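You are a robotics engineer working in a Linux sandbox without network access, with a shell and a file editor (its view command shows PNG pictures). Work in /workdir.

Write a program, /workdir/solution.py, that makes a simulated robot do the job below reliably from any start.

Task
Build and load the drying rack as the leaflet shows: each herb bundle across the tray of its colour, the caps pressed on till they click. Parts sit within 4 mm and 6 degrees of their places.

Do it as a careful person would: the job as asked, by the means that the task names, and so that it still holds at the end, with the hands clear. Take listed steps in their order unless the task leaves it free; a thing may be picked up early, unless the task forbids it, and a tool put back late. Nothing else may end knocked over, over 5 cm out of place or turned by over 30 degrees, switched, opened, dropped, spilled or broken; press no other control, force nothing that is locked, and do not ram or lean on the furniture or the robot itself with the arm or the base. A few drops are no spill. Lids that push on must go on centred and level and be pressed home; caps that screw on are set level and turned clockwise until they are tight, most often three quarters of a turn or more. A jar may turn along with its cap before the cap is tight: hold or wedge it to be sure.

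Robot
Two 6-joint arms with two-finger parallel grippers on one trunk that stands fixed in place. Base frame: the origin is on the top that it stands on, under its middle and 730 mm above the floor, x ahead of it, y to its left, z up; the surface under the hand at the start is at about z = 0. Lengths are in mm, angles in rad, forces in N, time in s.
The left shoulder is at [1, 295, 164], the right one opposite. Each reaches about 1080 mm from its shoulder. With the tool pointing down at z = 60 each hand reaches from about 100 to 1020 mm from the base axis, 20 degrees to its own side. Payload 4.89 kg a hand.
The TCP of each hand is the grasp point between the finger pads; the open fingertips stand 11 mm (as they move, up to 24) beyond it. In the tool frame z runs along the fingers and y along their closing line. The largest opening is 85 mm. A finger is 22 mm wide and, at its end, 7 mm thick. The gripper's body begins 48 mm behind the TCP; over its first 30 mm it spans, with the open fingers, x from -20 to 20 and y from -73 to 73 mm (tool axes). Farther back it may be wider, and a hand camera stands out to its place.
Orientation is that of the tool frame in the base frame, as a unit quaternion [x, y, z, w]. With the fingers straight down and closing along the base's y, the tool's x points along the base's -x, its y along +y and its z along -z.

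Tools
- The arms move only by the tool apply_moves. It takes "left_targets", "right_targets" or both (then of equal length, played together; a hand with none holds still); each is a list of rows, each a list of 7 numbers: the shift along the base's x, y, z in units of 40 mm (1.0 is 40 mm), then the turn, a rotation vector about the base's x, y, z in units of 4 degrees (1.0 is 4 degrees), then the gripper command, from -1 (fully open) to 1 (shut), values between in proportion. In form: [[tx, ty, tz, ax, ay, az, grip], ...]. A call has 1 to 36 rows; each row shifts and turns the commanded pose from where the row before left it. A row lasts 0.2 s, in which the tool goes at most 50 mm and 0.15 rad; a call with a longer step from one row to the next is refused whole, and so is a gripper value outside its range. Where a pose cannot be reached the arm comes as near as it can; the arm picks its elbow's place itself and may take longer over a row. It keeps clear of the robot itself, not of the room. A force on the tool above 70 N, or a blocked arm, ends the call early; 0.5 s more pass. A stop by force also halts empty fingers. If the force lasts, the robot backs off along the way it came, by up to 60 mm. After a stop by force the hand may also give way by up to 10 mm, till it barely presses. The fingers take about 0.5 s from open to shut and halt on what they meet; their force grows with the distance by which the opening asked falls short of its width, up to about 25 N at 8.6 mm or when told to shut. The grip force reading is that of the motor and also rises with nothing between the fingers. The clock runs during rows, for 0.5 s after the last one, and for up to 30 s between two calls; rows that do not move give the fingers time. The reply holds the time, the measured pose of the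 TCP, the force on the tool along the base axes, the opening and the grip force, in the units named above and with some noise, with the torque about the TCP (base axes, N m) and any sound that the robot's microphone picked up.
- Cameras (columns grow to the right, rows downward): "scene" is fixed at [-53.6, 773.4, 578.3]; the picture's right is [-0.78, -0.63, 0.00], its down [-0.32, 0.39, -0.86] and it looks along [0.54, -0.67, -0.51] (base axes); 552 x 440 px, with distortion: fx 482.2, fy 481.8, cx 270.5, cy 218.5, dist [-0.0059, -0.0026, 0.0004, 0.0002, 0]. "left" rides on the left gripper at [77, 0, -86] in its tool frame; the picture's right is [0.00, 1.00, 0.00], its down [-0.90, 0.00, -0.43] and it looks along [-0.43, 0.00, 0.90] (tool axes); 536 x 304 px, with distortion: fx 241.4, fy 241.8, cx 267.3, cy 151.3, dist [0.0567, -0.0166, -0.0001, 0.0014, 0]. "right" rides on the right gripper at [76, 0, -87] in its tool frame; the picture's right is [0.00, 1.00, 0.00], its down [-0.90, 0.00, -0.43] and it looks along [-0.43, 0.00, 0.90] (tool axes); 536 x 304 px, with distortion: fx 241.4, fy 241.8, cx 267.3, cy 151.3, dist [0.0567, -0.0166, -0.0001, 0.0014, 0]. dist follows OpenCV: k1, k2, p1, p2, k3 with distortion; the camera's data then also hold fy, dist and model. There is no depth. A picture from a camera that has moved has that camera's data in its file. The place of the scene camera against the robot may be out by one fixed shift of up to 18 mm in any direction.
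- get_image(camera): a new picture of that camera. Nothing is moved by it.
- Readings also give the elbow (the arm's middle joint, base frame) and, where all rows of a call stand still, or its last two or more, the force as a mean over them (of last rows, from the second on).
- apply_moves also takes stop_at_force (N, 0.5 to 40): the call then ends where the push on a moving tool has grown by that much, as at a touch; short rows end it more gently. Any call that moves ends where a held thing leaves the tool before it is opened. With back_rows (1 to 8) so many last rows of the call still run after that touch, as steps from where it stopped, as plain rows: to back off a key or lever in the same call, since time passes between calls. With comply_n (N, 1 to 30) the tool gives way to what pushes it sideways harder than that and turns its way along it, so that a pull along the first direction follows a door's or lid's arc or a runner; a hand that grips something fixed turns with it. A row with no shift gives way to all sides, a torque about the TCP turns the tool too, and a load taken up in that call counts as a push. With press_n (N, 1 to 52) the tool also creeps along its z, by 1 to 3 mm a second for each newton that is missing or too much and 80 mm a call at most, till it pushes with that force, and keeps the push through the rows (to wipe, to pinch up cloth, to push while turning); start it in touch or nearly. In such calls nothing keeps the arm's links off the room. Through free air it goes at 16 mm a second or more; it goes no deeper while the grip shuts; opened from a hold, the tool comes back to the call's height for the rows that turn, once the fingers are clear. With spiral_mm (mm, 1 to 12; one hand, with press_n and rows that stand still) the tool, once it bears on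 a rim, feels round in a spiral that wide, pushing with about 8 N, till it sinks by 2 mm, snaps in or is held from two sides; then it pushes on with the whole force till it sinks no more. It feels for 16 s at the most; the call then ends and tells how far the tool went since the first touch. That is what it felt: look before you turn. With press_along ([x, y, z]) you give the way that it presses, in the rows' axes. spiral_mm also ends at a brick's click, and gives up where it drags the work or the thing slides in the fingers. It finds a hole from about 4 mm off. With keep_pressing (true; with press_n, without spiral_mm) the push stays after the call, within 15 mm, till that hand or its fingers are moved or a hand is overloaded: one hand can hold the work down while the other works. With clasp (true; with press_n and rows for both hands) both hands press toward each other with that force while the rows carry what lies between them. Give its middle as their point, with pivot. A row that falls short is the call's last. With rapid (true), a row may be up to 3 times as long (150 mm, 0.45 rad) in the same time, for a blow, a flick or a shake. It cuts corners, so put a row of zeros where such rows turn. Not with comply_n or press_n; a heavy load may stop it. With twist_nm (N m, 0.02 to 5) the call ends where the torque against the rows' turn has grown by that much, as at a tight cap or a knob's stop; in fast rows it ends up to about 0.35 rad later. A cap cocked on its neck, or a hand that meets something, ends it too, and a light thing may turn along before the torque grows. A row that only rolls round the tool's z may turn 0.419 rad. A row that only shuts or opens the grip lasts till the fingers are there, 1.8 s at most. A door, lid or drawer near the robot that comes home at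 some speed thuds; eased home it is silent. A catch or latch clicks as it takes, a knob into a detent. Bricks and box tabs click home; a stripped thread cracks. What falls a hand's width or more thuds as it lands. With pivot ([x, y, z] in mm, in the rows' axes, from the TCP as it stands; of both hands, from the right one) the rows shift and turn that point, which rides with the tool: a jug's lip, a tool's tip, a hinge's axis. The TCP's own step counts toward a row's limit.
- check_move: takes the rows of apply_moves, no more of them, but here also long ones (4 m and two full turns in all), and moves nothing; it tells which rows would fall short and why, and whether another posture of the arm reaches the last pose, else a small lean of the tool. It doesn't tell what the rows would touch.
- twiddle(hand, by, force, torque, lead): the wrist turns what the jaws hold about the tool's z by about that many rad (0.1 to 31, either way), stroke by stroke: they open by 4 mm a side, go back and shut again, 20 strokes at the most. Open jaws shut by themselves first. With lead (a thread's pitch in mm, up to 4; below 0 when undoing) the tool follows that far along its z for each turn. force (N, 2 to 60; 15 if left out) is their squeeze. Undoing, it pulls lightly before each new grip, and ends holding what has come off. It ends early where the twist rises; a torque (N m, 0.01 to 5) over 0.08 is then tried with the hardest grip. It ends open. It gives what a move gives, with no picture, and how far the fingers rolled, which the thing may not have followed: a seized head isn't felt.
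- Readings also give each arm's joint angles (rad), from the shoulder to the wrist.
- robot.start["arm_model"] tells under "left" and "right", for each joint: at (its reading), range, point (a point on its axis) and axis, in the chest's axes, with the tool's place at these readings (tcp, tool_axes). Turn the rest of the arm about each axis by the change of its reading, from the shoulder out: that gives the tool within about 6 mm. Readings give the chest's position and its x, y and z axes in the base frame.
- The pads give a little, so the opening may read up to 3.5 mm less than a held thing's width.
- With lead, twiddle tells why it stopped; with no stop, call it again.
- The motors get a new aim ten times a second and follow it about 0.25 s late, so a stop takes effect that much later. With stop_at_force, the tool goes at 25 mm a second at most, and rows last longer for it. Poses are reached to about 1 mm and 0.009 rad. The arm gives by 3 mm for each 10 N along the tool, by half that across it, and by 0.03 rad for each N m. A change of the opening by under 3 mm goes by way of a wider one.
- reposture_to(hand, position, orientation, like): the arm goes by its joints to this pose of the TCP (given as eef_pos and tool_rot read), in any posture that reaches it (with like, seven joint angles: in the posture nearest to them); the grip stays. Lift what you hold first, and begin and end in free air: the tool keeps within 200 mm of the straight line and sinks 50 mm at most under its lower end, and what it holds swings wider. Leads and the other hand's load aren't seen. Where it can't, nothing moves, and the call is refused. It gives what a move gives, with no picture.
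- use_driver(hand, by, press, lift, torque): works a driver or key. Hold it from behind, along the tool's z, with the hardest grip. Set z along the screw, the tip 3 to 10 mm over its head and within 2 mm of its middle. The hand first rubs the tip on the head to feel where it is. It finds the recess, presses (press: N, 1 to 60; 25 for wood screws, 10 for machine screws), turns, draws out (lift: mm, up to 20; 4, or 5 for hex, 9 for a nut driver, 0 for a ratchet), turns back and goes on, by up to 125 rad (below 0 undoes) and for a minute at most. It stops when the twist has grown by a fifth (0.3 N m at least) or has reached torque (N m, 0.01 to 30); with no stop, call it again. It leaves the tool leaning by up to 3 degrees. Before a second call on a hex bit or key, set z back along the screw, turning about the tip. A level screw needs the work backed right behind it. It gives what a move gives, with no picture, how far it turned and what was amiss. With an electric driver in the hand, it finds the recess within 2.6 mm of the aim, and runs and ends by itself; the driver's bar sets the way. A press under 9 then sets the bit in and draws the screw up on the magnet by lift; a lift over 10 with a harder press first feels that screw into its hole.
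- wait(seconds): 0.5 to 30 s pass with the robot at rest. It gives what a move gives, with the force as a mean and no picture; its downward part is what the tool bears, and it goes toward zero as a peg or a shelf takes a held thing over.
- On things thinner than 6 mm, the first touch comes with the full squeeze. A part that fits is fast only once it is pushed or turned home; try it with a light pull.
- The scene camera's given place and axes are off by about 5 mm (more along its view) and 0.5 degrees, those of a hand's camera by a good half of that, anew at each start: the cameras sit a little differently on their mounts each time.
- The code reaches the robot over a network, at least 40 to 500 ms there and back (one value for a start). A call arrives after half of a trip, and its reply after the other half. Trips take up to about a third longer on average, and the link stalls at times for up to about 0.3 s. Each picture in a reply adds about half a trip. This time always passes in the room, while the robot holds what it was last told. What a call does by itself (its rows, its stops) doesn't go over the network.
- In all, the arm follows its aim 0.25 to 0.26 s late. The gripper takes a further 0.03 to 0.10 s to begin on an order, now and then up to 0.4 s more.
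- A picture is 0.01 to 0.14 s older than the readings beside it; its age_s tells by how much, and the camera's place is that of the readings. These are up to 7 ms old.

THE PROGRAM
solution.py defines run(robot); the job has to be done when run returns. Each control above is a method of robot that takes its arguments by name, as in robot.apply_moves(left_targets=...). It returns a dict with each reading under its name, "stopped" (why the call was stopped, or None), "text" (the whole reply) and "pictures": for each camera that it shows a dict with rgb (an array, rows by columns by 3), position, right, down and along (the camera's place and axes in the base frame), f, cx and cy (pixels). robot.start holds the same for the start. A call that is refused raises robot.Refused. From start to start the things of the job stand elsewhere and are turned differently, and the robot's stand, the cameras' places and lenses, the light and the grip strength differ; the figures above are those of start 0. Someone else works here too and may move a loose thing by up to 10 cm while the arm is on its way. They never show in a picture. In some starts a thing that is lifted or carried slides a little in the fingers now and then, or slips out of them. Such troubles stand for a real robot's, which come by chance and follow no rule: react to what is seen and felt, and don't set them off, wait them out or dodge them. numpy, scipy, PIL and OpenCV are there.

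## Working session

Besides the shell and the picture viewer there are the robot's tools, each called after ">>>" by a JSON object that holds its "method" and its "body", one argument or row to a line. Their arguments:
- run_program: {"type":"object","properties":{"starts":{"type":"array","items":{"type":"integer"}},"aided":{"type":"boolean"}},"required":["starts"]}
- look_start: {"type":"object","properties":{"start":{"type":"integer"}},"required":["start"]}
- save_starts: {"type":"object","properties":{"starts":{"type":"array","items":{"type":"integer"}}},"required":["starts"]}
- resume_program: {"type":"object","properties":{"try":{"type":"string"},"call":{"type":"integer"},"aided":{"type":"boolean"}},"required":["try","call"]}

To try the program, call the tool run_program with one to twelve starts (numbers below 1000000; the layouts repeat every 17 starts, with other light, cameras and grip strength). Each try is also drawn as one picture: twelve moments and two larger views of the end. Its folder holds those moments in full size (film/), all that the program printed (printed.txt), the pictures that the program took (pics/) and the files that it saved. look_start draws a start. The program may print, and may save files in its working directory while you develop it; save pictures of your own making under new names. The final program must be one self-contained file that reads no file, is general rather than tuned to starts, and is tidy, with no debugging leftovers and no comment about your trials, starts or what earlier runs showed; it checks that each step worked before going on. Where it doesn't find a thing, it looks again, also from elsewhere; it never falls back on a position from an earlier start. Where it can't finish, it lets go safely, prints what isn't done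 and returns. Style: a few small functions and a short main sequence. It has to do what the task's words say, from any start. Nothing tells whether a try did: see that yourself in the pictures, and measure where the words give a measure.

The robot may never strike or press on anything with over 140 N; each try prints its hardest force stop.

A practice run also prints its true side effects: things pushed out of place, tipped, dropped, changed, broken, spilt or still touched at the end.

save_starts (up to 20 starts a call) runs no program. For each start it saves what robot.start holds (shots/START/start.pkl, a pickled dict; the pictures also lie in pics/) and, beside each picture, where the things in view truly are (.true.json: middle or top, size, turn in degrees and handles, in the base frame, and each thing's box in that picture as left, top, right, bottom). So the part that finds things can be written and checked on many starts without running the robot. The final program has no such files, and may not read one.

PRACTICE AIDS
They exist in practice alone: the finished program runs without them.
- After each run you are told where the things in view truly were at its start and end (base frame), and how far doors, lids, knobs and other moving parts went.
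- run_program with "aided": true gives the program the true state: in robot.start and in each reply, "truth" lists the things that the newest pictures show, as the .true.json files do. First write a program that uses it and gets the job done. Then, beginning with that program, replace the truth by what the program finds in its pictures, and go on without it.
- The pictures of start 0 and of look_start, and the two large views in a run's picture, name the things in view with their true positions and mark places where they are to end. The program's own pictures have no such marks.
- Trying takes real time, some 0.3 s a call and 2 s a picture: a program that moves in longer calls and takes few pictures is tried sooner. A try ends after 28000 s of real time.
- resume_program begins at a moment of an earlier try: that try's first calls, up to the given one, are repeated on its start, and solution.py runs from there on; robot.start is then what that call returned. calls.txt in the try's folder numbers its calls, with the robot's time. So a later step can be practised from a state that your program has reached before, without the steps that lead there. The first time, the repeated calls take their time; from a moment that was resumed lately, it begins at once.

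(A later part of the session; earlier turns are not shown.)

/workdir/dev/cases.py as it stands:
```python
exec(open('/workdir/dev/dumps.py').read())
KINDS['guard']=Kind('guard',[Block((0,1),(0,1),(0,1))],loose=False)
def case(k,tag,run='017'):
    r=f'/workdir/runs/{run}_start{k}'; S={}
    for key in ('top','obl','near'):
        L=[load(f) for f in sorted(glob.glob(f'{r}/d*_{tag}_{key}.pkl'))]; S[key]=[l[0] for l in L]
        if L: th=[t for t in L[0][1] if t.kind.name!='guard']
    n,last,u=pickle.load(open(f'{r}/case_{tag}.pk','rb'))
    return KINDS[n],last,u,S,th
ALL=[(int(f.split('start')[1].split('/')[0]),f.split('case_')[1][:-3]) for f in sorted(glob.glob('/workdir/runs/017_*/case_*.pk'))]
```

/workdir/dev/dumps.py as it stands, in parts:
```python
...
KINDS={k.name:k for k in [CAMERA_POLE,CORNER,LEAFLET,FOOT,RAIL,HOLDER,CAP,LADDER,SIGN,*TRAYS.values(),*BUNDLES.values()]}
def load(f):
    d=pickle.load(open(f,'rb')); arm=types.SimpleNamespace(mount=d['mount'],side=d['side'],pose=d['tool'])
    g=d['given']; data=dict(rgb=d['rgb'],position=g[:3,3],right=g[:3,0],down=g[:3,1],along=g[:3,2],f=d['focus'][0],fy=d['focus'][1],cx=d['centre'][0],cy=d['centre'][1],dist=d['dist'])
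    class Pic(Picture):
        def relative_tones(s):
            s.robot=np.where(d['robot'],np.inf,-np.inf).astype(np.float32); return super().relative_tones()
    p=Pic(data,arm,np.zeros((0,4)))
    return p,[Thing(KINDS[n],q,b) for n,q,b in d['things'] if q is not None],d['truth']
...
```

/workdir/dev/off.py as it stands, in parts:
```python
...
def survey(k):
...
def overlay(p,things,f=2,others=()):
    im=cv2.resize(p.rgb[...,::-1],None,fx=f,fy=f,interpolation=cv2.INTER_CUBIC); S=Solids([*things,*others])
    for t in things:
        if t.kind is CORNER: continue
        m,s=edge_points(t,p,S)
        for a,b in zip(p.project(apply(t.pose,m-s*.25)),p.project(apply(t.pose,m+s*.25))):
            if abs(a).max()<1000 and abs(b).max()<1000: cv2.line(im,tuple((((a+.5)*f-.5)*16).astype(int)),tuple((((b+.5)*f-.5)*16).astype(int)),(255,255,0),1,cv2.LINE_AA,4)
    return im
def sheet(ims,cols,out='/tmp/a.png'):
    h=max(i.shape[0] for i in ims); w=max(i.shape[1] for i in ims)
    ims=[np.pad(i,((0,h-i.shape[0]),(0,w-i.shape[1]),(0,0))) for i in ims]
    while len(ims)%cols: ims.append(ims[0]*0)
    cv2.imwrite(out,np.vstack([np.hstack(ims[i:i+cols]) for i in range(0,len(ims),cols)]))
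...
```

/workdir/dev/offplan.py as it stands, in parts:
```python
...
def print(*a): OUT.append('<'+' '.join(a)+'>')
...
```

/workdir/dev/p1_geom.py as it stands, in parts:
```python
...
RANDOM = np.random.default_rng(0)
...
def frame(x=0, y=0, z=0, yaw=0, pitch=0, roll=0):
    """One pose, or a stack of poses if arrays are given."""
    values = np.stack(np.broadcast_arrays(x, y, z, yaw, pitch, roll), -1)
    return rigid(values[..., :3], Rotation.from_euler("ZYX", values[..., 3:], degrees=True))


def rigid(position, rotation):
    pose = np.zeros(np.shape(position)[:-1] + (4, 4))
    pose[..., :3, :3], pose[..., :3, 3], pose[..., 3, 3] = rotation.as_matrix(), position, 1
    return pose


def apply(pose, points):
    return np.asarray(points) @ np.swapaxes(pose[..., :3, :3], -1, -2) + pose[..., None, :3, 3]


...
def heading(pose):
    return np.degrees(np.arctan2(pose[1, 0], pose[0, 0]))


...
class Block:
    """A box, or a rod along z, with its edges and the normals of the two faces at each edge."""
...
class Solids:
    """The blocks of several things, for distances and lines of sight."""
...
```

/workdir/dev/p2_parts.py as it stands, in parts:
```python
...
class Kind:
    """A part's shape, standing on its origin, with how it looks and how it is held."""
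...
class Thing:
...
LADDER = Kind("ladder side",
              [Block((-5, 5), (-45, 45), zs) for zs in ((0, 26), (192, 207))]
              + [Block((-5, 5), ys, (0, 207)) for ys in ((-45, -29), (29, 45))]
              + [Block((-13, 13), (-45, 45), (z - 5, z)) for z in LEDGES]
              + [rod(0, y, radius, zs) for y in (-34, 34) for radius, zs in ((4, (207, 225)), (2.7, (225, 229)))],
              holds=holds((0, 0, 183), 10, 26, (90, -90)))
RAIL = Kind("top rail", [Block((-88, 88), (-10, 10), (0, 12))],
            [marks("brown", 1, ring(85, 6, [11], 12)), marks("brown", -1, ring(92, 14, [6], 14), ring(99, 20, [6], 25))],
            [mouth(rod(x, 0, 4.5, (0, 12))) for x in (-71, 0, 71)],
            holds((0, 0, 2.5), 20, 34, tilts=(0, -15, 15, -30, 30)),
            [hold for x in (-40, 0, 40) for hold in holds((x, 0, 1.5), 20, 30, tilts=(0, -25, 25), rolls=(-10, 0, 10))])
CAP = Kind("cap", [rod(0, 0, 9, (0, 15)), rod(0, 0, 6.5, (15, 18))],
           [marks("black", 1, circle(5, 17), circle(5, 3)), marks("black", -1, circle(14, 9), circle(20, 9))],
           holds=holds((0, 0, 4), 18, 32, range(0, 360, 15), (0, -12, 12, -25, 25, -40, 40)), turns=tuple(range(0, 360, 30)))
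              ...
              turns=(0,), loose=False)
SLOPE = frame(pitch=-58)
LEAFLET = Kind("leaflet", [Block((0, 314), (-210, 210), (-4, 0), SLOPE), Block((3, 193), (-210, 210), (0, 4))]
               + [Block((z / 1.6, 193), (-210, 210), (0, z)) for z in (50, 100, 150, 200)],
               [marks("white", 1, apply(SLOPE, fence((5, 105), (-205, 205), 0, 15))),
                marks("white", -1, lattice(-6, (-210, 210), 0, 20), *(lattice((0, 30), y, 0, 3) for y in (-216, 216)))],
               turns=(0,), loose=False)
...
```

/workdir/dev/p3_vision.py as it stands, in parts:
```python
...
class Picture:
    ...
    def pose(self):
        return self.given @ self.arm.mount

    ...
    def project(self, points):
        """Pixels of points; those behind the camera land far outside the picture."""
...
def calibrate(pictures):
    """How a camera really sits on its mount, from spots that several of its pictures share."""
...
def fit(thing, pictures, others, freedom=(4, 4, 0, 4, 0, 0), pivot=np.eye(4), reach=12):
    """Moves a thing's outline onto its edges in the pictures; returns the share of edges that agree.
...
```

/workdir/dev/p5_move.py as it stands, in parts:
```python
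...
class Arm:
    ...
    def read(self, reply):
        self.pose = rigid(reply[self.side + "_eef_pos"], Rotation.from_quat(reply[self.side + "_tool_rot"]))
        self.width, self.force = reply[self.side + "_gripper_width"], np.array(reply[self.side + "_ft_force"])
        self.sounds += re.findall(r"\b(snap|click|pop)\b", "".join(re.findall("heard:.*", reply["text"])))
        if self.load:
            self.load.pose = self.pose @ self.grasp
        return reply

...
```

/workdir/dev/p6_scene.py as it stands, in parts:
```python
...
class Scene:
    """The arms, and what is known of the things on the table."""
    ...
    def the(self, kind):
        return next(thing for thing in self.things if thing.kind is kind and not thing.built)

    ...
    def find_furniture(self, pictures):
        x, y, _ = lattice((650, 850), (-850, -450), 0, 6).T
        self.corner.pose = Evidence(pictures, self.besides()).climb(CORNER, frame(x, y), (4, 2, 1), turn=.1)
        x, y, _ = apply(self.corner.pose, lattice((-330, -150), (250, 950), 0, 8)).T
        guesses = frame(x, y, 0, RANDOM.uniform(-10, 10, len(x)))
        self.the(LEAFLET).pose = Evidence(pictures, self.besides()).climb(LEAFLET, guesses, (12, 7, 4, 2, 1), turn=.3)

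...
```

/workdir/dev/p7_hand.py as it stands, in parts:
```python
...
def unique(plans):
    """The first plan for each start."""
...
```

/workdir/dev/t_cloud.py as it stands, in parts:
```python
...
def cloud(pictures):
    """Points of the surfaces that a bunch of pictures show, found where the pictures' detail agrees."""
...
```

```bash
cd /workdir/dev; sed -i 's/SLOPE = frame(pitch=-58)/SLOPE = frame(pitch=-60)/; s/Block((z \/ 1.6, 193)/Block((z \/ 1.7, 193)/; s/Block((0, 314), (-210, 210), (-4, 0), SLOPE)/Block((0, 300), (-210, 210), (-4, 0), SLOPE)/' p2_parts.py; cat > /tmp/t.py <<'E'
exec(open('/workdir/dev/off.py').read())
for f in ('p5_move','p6_scene'): exec(open(f'/workdir/dev/{f}.py').read())
np.set_printoptions(precision=1,suppress=True); ims=[]
for k in (9,11,13,6):
    P=survey(k)
    for ps in (P[:4],P[4:]): ps[0].arm.mount=calibrate(ps)
    class R: start=pickle.load(open(f'/workdir/shots/{k}/start.pkl','rb'))
    sc=Scene(R); sc.find_furniture(P); L=sc.the(LEAFLET); print(k,L.pose[:2,3],round(heading(L.pose),1),end=' -> ')
    S=Thing(Kind('s',LEAFLET.blocks[:1]),L.pose); a=fit(S,P,[sc.corner],(6,6,0,3,0,0)); print(S.pose[:2,3],round(heading(S.pose),1),round(a,2),end=' | ')
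    a=fit(L,P,[sc.corner],(6,6,0,3,0,0)); print(L.pose[:2,3],round(heading(L.pose),1),round(a,2))
    if k in (9,13): ims+=[overlay(p,[S],1) for p in (P[2],P[6],P[4])]
sheet(ims,3)
E
python3 /tmp/t.py
```

```text
9 [511.9  -2.7] -2.5 -> [513.   -2.3] -2.2 0.65 | [513.   -2.2] -2.3 0.68
11 [523.8 -35.7] 4.4 -> [523.  -34.3] 4.1 0.7 | [522.9 -33.9] 4.1 0.63
13 [536.2 -96.5] 0.1 -> [536.9 -93.9] 0.0 0.77 | [537.  -95.8] 0.1 0.67
6 [538.3  -5.3] -0.4 -> [539.3  -8.6] -0.3 0.61 | [539.1  -8.6] -0.4 0.67
```

View /tmp/a.png

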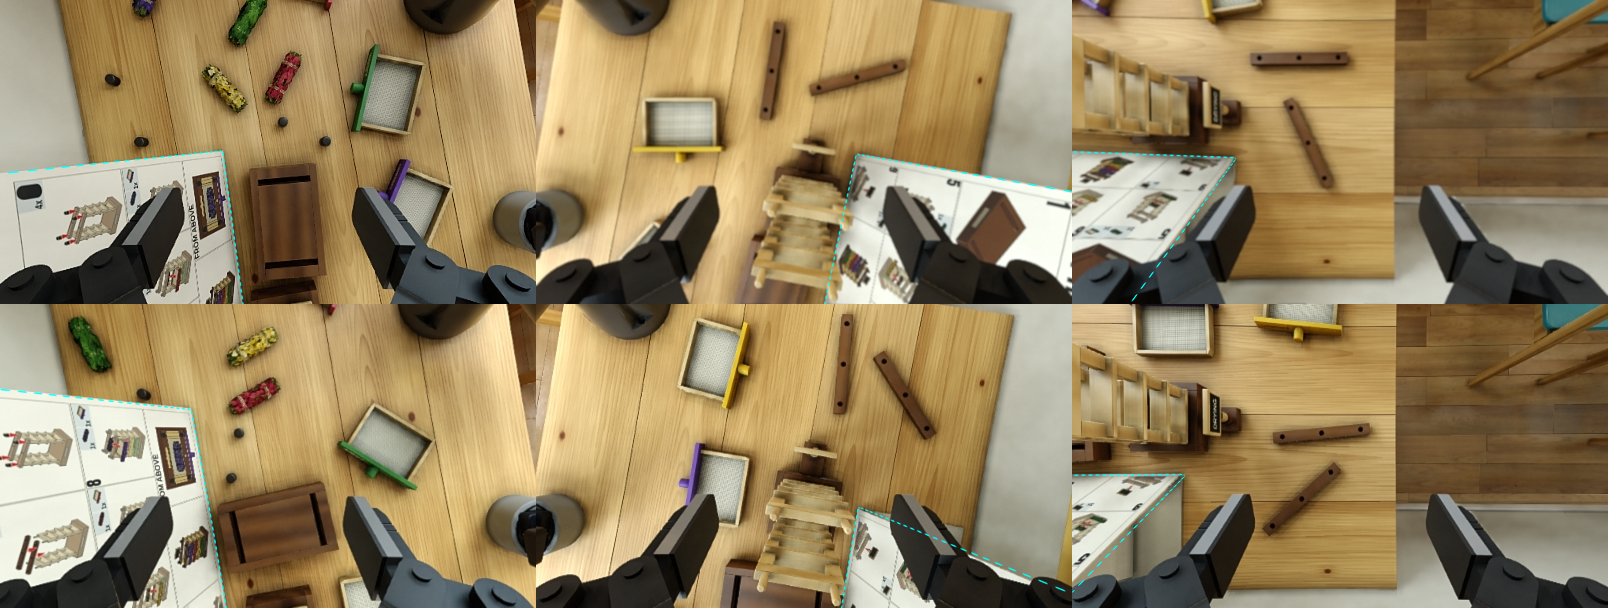

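```bash
cd /workdir/dev; cat > /tmp/t.py <<'E'
__name__='x'; exec(open('/workdir/dev/t_cloud.py').read())
ims=[]
for k,tag,key in ((13,'ladder1','top'),(13,'ladder1','obl'),(13,'bundle','top'),(6,'cap1','top'),(6,'rail1','top')):
    kind,last,u,S,th=case(k,tag)
    if not S[key]: continue
    pts,best=cloud(S[key]); L=next(t for t in th if t.kind is LEAFLET)
    q=apply(inv(L.pose),pts[best>.8]); q=q[(q[:,2]>36)&(abs(q[:,0]-q[:,2]/1.73)<55)&(abs(q[:,1])<240)]; r=q[:,0]-q[:,2]/1.732
    print(k,tag,key)
    for z in (55,110,170,230):
        print('  z',z,[int(np.median(r[m])) if (m:=(abs(q[:,2]-z)<25)&(abs(q[:,1]-y)<35)).sum()>20 else None for y in range(-180,181,60)])
    ims.append(overlay(S[key][0],[Thing(Kind('s',LEAFLET.blocks[:1]),L.pose)],1))
sheet(ims,3)
E
python3 /tmp/t.py
```

```text
13 ladder1 top
  z 55 [None, None, -1, -6, -9, -20, -24]
  z 110 [None, None, None, None, -12, -18, -24]
  z 170 [None, None, None, None, None, -23, -25]
  z 230 [None, None, None, None, None, None, None]
13 ladder1 obl
  z 55 [21, None, None, -8, -9, None, -30]
  z 110 [None, None, None, None, -12, -15, -28]
  z 170 [None, None, None, -9, -11, -18, -23]
  z 230 [None, None, None, None, None, None, None]
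13 bundle top
  z 55 [None, None, None, None, None, None, None]
  z 110 [None, None, None, None, None, None, None]
  z 170 [None, None, None, None, None, None, None]
  z 230 [None, None, None, None, None, None, None]
6 cap1 top
  z 55 [-2, None, None, None, None, None, None]
  z 110 [0, None, None, None, None, None, None]
  z 170 [None, None, None, None, None, None, None]
  z 230 [None, None, None, None, None, None, None]
6 rail1 top
  z 55 [None, None, None, None, None, -5, -4]
  z 110 [None, None, None, None, None, None, -3]
  z 170 [None, None, None, None, None, None, None]
  z 230 [None, None, None, None, None, None, None]
```

View /tmp/a.png

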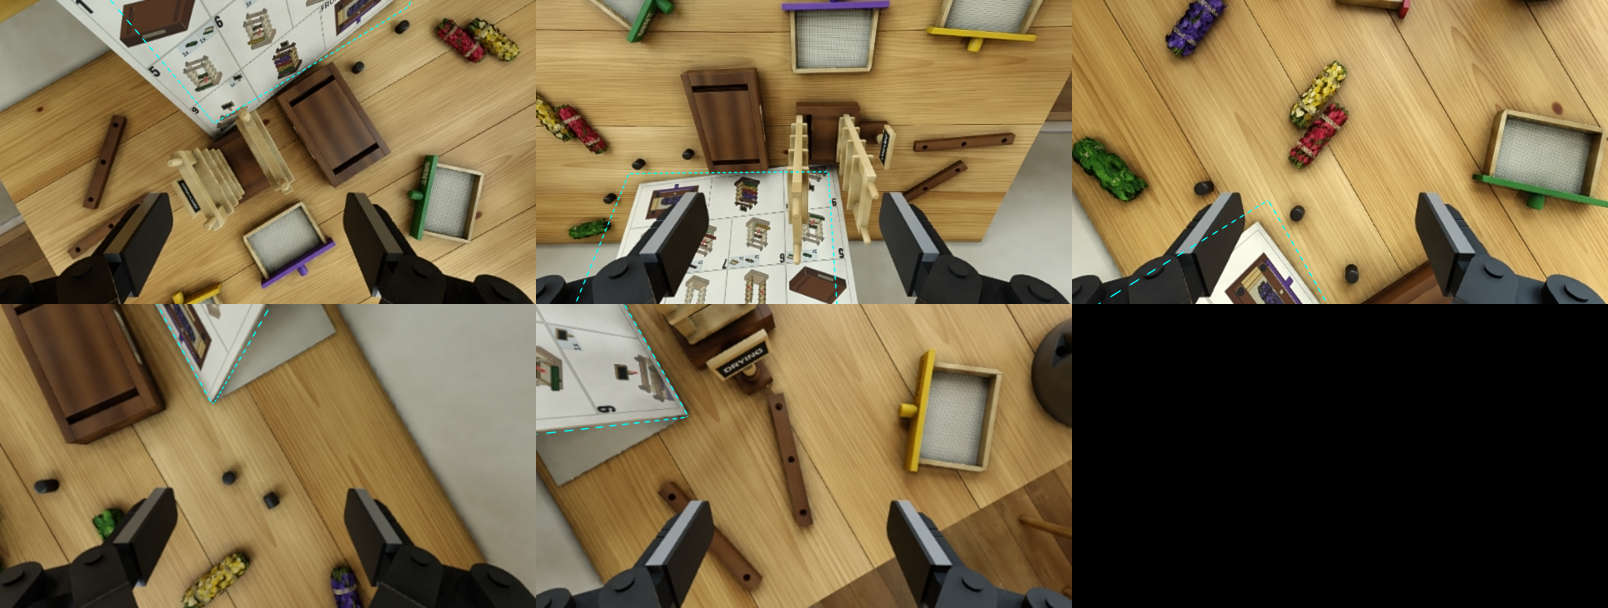

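```bash
cd /workdir/dev; python3 - <<'E'
import re
s=open('p2_parts.py').read()
s=s.replace("Block((0, 300), (-210, 210), (-4, 0), SLOPE)","Block((0, 314), (-210, 210), (-4, 4), SLOPE)")
open('p2_parts.py','w').write(s)
E
cat > t_fall.py <<'E'
exec(open('/workdir/dev/cases.py').read())
def blurred(image, size):
    return cv2.GaussianBlur(image, (0, 0), size)

def strange_points(pictures, known):
    first, power = pictures[0], lambda image: cv2.transform(image * image, np.ones((1, 3)))
    height, width = first.robot.shape
    cells = np.dstack(np.meshgrid(np.arange(3.5, width, 8), np.arange(3.5, height, 8)))
    rays = first.rays(cells.reshape(-1, 2)).reshape(*cells.shape[:2], 3)
    details = [(blurred(each.roots, .6) - blurred(each.roots, 2)) * (each.robot[..., None] < 0) for each in pictures]
    best, reach = np.zeros((2, height, width), np.float32)
    for distance in 1 / np.linspace(1 / 720, 1 / 150, 200):
        places = [cv2.resize(np.float32(each.project(apply(first.pose, rays * distance))), (width, height)) for each in pictures]
        views = [cv2.remap(detail, pixels, None, cv2.INTER_LINEAR) for detail, pixels in zip(details, places)]
        match = blurred(power(sum(views)), 1.6) / len(views) / (blurred(sum(map(power, views)), 1.6) + .03)
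        reach[match > best] = distance
        best = np.maximum(best, match)
    points = apply(first.pose, cv2.resize(rays, (width, height)) * reach[..., None])
    strange = (best > .7) & (points[..., 2] > 5)
    strange[strange] = known.distance(points[strange]) > 7
    return points[cv2.erode(np.uint8(strange), np.ones((3, 3))) > 0]

def lay_into(kind, points, rests):
    middle = frame(*kind.extent.mean(1)); size = np.ptp(kind.extent, axis=1).max()
    points = RANDOM.permutation(np.unique((points / 3).round() * 3, axis=0))[:300]
    def score(poses, slack):
        return np.array([np.exp(-(kind.solids.distance(apply(inv(some @ inv(middle)), points).reshape(-1, 3)) / slack) ** 2).reshape(len(some), -1).sum(1) for some in poses])
    out=[]
    for rest in [*rests, None]:
        n=3000 if rest is None else 1000; keep=12
        turns = rigid(np.zeros((n,3)), Rotation.random(n, RANDOM)) if rest is None else frame(yaw=RANDOM.uniform(-180, 180, n)) @ rest
        turns[:, :3, 3] = 0
        poses = frame(*RANDOM.choice(points, n).T) @ turns @ frame(*-RANDOM.choice(kind.hull, n).T) @ middle
        poses = poses[np.argsort(-score(poses.reshape(-1, 100, 4, 4), size/15+3).ravel())[:keep]]
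        for spread in np.geomspace(size/12, .7, 14):
            steps = RANDOM.normal(0, spread, (6, keep, 25)) * np.array([1, 1, 1, 150 / size, *[150 / size * (rest is None)] * 2])[:, None, None]; steps[..., 0] = 0
            moves = frame(*steps.reshape(6,-1)).reshape(keep,25,4,4)
            tries = moves @ poses[:, None]; tries[..., :3, 3] = poses[:, None, :3, 3] + moves[..., :3, 3]
            sc = score(tries, spread + 2.5); poses = tries[np.arange(keep), sc.argmax(1)]
        out += [(s, p @ inv(middle), rest is not None) for s, p in zip(sc.max(1), poses)]
    return sorted(out, key=lambda o: -o[0]), len(points)
RESTS={LADDER:[frame(pitch=90)],CAP:[np.eye(4),frame(pitch=90),frame(pitch=180)],RAIL:[np.eye(4),frame(roll=90)]}
def tilt(p): return np.degrees(np.arccos(np.clip(p[2,2],-1,1)))
if __name__=='__main__':
  ims=[]
  for k,tag in [c for c in ALL if any(a in f'{c[0]}{c[1]}' for a in sys.argv[1:])]:
    kind,last,u,S,th=case(k,tag); t0=time.time()
    if not u or not S['top']: print(k,tag,'-'); continue
    for (k2,t2) in ALL:
        if k2==k and t2!=tag:
            kd,_,u2=pickle.load(open(f'/workdir/runs/017_start{k}/case_{t2}.pk','rb'))
            if u2 and not (tag=='ladder1' and t2=='ladder2') and norm(np.array(u2['centre'])-u['centre'])>20:
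                th.append(Thing(KINDS[kd],frame(*u2['centre'],u2['yaw'],90*(t2=='ladder1'))@frame(*-KINDS[kd].extent.mean(1))))
    pts=np.vstack([strange_points(S[key],Solids(th)) for key in ('top','obl') if S[key]]); mid=apply(last,[kind.extent.mean(1)])[0]
    size=np.ptp(kind.extent,axis=1).max(); pts=pts[norm((pts-mid)[:,:2],axis=1)<170+size/2]
    C,n=lay_into(kind,pts,RESTS.get(kind,[np.eye(4)])); t1=time.time(); R=[]
    for s,p,flat in C:
        if s<.75*C[0][0] or not S['near']: break
        t=Thing(kind,p); a=fit(t,S['near'],th,(3,3,3,400/size+1,*[(400/size+1)*(not flat)]*2),inv(p)@frame(*apply(p,[kind.extent.mean(1)])[0]))
        R.append((a,s,t.pose,flat))
    R.sort(key=lambda r:-r[0]); c=lambda p:apply(p,[kind.extent.mean(1)])[0]-u['centre']
    print(k,tag,'true tilt',u['tilt'],'pts',len(pts),n,len(S['near']),f'{t1-t0:.0f}s {time.time()-t1:.0f}s',len(R),'cloud',round(C[0][0]),c(C[0][1]),round(tilt(C[0][1])),'|',' '.join(f"{a:.2f}/{s:.0f}{'F' if f else ''}:{norm(c(p)):.0f},{tilt(p):.0f}" for a,s,p,f in R[:9]),flush=True)
    if R:
        for p in S['near'][:2]:
            o=overlay(p,[Thing(kind,R[0][2])],3 if size<50 else 1,th); x,y=(p.project(np.array([u['centre']]))[0]*(3 if size<50 else 1)).astype(int); ims.append(o[max(y-110,0):y+110,max(x-130,0):x+130])
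  sheet(ims,6)
E
python3 t_fall.py ladder rail tray bundle
```

```text
11 bundle true tilt 0 pts 1801 300 3 1s 1s 23 cloud 213 [-4.  -0.2 -2.9] 14 | 0.35/201:3,33 0.32/196:2,28 0.31/209:7,165 0.30/180:4,42 0.30/213:5,15 0.29/203:3,149 0.29/212:4,151 0.29/212:6,169 0.28/212:6,9
11 ladder1 true tilt 15 pts 5974 300 4 5s 1s 10 cloud 128 [-2.  -5.5  0.1] 15 | 0.68/127:0,15 0.57/108:35,14 0.50/125:5,15 0.49/119:21,164 0.49/116:20,164 0.47/128:7,15 0.45/108:26,163 0.44/123:26,164 0.42/101:63,164
11 rail1 true tilt 0 pts 663 238 4 3s 2s 34 cloud 178 [-1.3 -1.2 -2.3] 0 | 0.86/177:0,2 0.86/166F:0,0 0.86/167F:0,0 0.86/167F:0,0 0.86/166F:0,0 0.86/167F:0,0 0.86/178F:0,0 0.86/178F:0,0 0.86/167F:0,0
13 bundle true tilt 180 pts 1965 300 4 3s 1s 23 cloud 205 [ 0.1 -1.6 -2.7] 4 | 0.36/166:4,74 0.35/181:4,34 0.34/172:4,144 0.33/197:5,14 0.31/203:5,178 0.31/204:6,5 0.31/205:6,6 0.31/203:5,3 0.31/187:4,21
13 ladder1 true tilt 0 pts 15198 300 4 7s 1s 12 cloud 114 [140.7  41.4 -13.7] 150 | 0.38/112:144,152 0.35/110:142,148 0.35/101:162,30 0.33/106:155,149 0.32/114:141,146 0.31/113:147,31 0.31/103:155,144 0.31/105:142,144 0.30/103:145,144
13 rail1 true tilt 0 pts 1835 300 4 3s 2s 36 cloud 168 [ 0.6  2.5 -1.2] 0 | 0.83/167F:0,0 0.83/168F:0,0 0.83/167F:0,0 0.83/167F:0,0 0.83/166F:0,0 0.83/168F:0,0 0.83/159F:0,0 0.83/168F:0,0 0.83/168F:0,0
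13 tray true tilt 0 pts 4734 300 4 3s 2s 16 cloud 197 [1.5 0.6 7. ] 0 | 0.28/196F:1,0 0.28/196F:1,0 0.28/196F:1,0 0.28/197F:1,0 0.28/196F:1,0 0.28/196F:1,0 0.14/178:19,169 0.14/190:20,8 0.14/189:21,7
6 rail1 true tilt 0 pts 1167 300 4 3s 2s 36 cloud 229 [ 3.8 -3.1 -2.5] 0 | 0.73/219F:1,0 0.73/219F:1,0 0.73/229F:1,0 0.73/229F:1,0 0.73/218F:1,0 0.73/229F:1,0 0.73/219F:1,0 0.73/229F:1,0 0.72/229F:1,0
9 bundle true tilt 0 pts 1824 300 4 3s 2s 24 cloud 210 [-1.5  0.5 -1.4] 17 | 0.45/205:1,146 0.44/203:2,33 0.43/204:3,33 0.43/199:3,148 0.43/203:4,149 0.41/204:2,37 0.40/209:3,33 0.39/209:3,146 0.39/207:3,31
9 ladder1 true tilt 90 pts 10331 300 3 7s 2s 24 cloud 171 [3.8 0.6 4.1] 91 | 0.64/166F:1,90 0.64/171:1,90 0.64/170:1,90 0.64/166F:1,90 0.64/166F:1,90 0.64/166F:1,90 0.64/166F:1,90 0.63/165F:1,90 0.63/167F:1,90
9 ladder2 true tilt 102 pts 4788 300 3 4s 1s 11 cloud 189 [-3.2 -2.7  2.3] 102 | 0.50/189:1,102 0.48/180:27,78 0.47/177:27,78 0.47/178:27,78 0.47/176:27,78 0.47/179:27,78 0.47/178:27,78 0.47/179:27,78 0.42/158:69,78
9 rail1 true tilt 0 pts 735 258 4 2s 1s 35 cloud 211 [ 5.8 -6.8 -2.6] 0 | 0.64/189:1,2 0.64/208:13,171 0.63/201F:1,0 0.63/201F:1,0 0.63/201:3,162 0.63/210F:1,0 0.63/182:7,129 0.63/211F:1,0 0.63/210F:1,0
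9 tray true tilt 0 pts 3469 300 4 2s 1s 18 cloud 205 [-1.6 -1.5  9.8] 3 | 0.34/204:1,2 0.34/205:1,2 0.33/200F:1,0 0.33/201F:1,0 0.16/177:19,175 0.16/172:19,174 0.16/179:19,173 0.15/180:19,174 0.15/187:19,8
```

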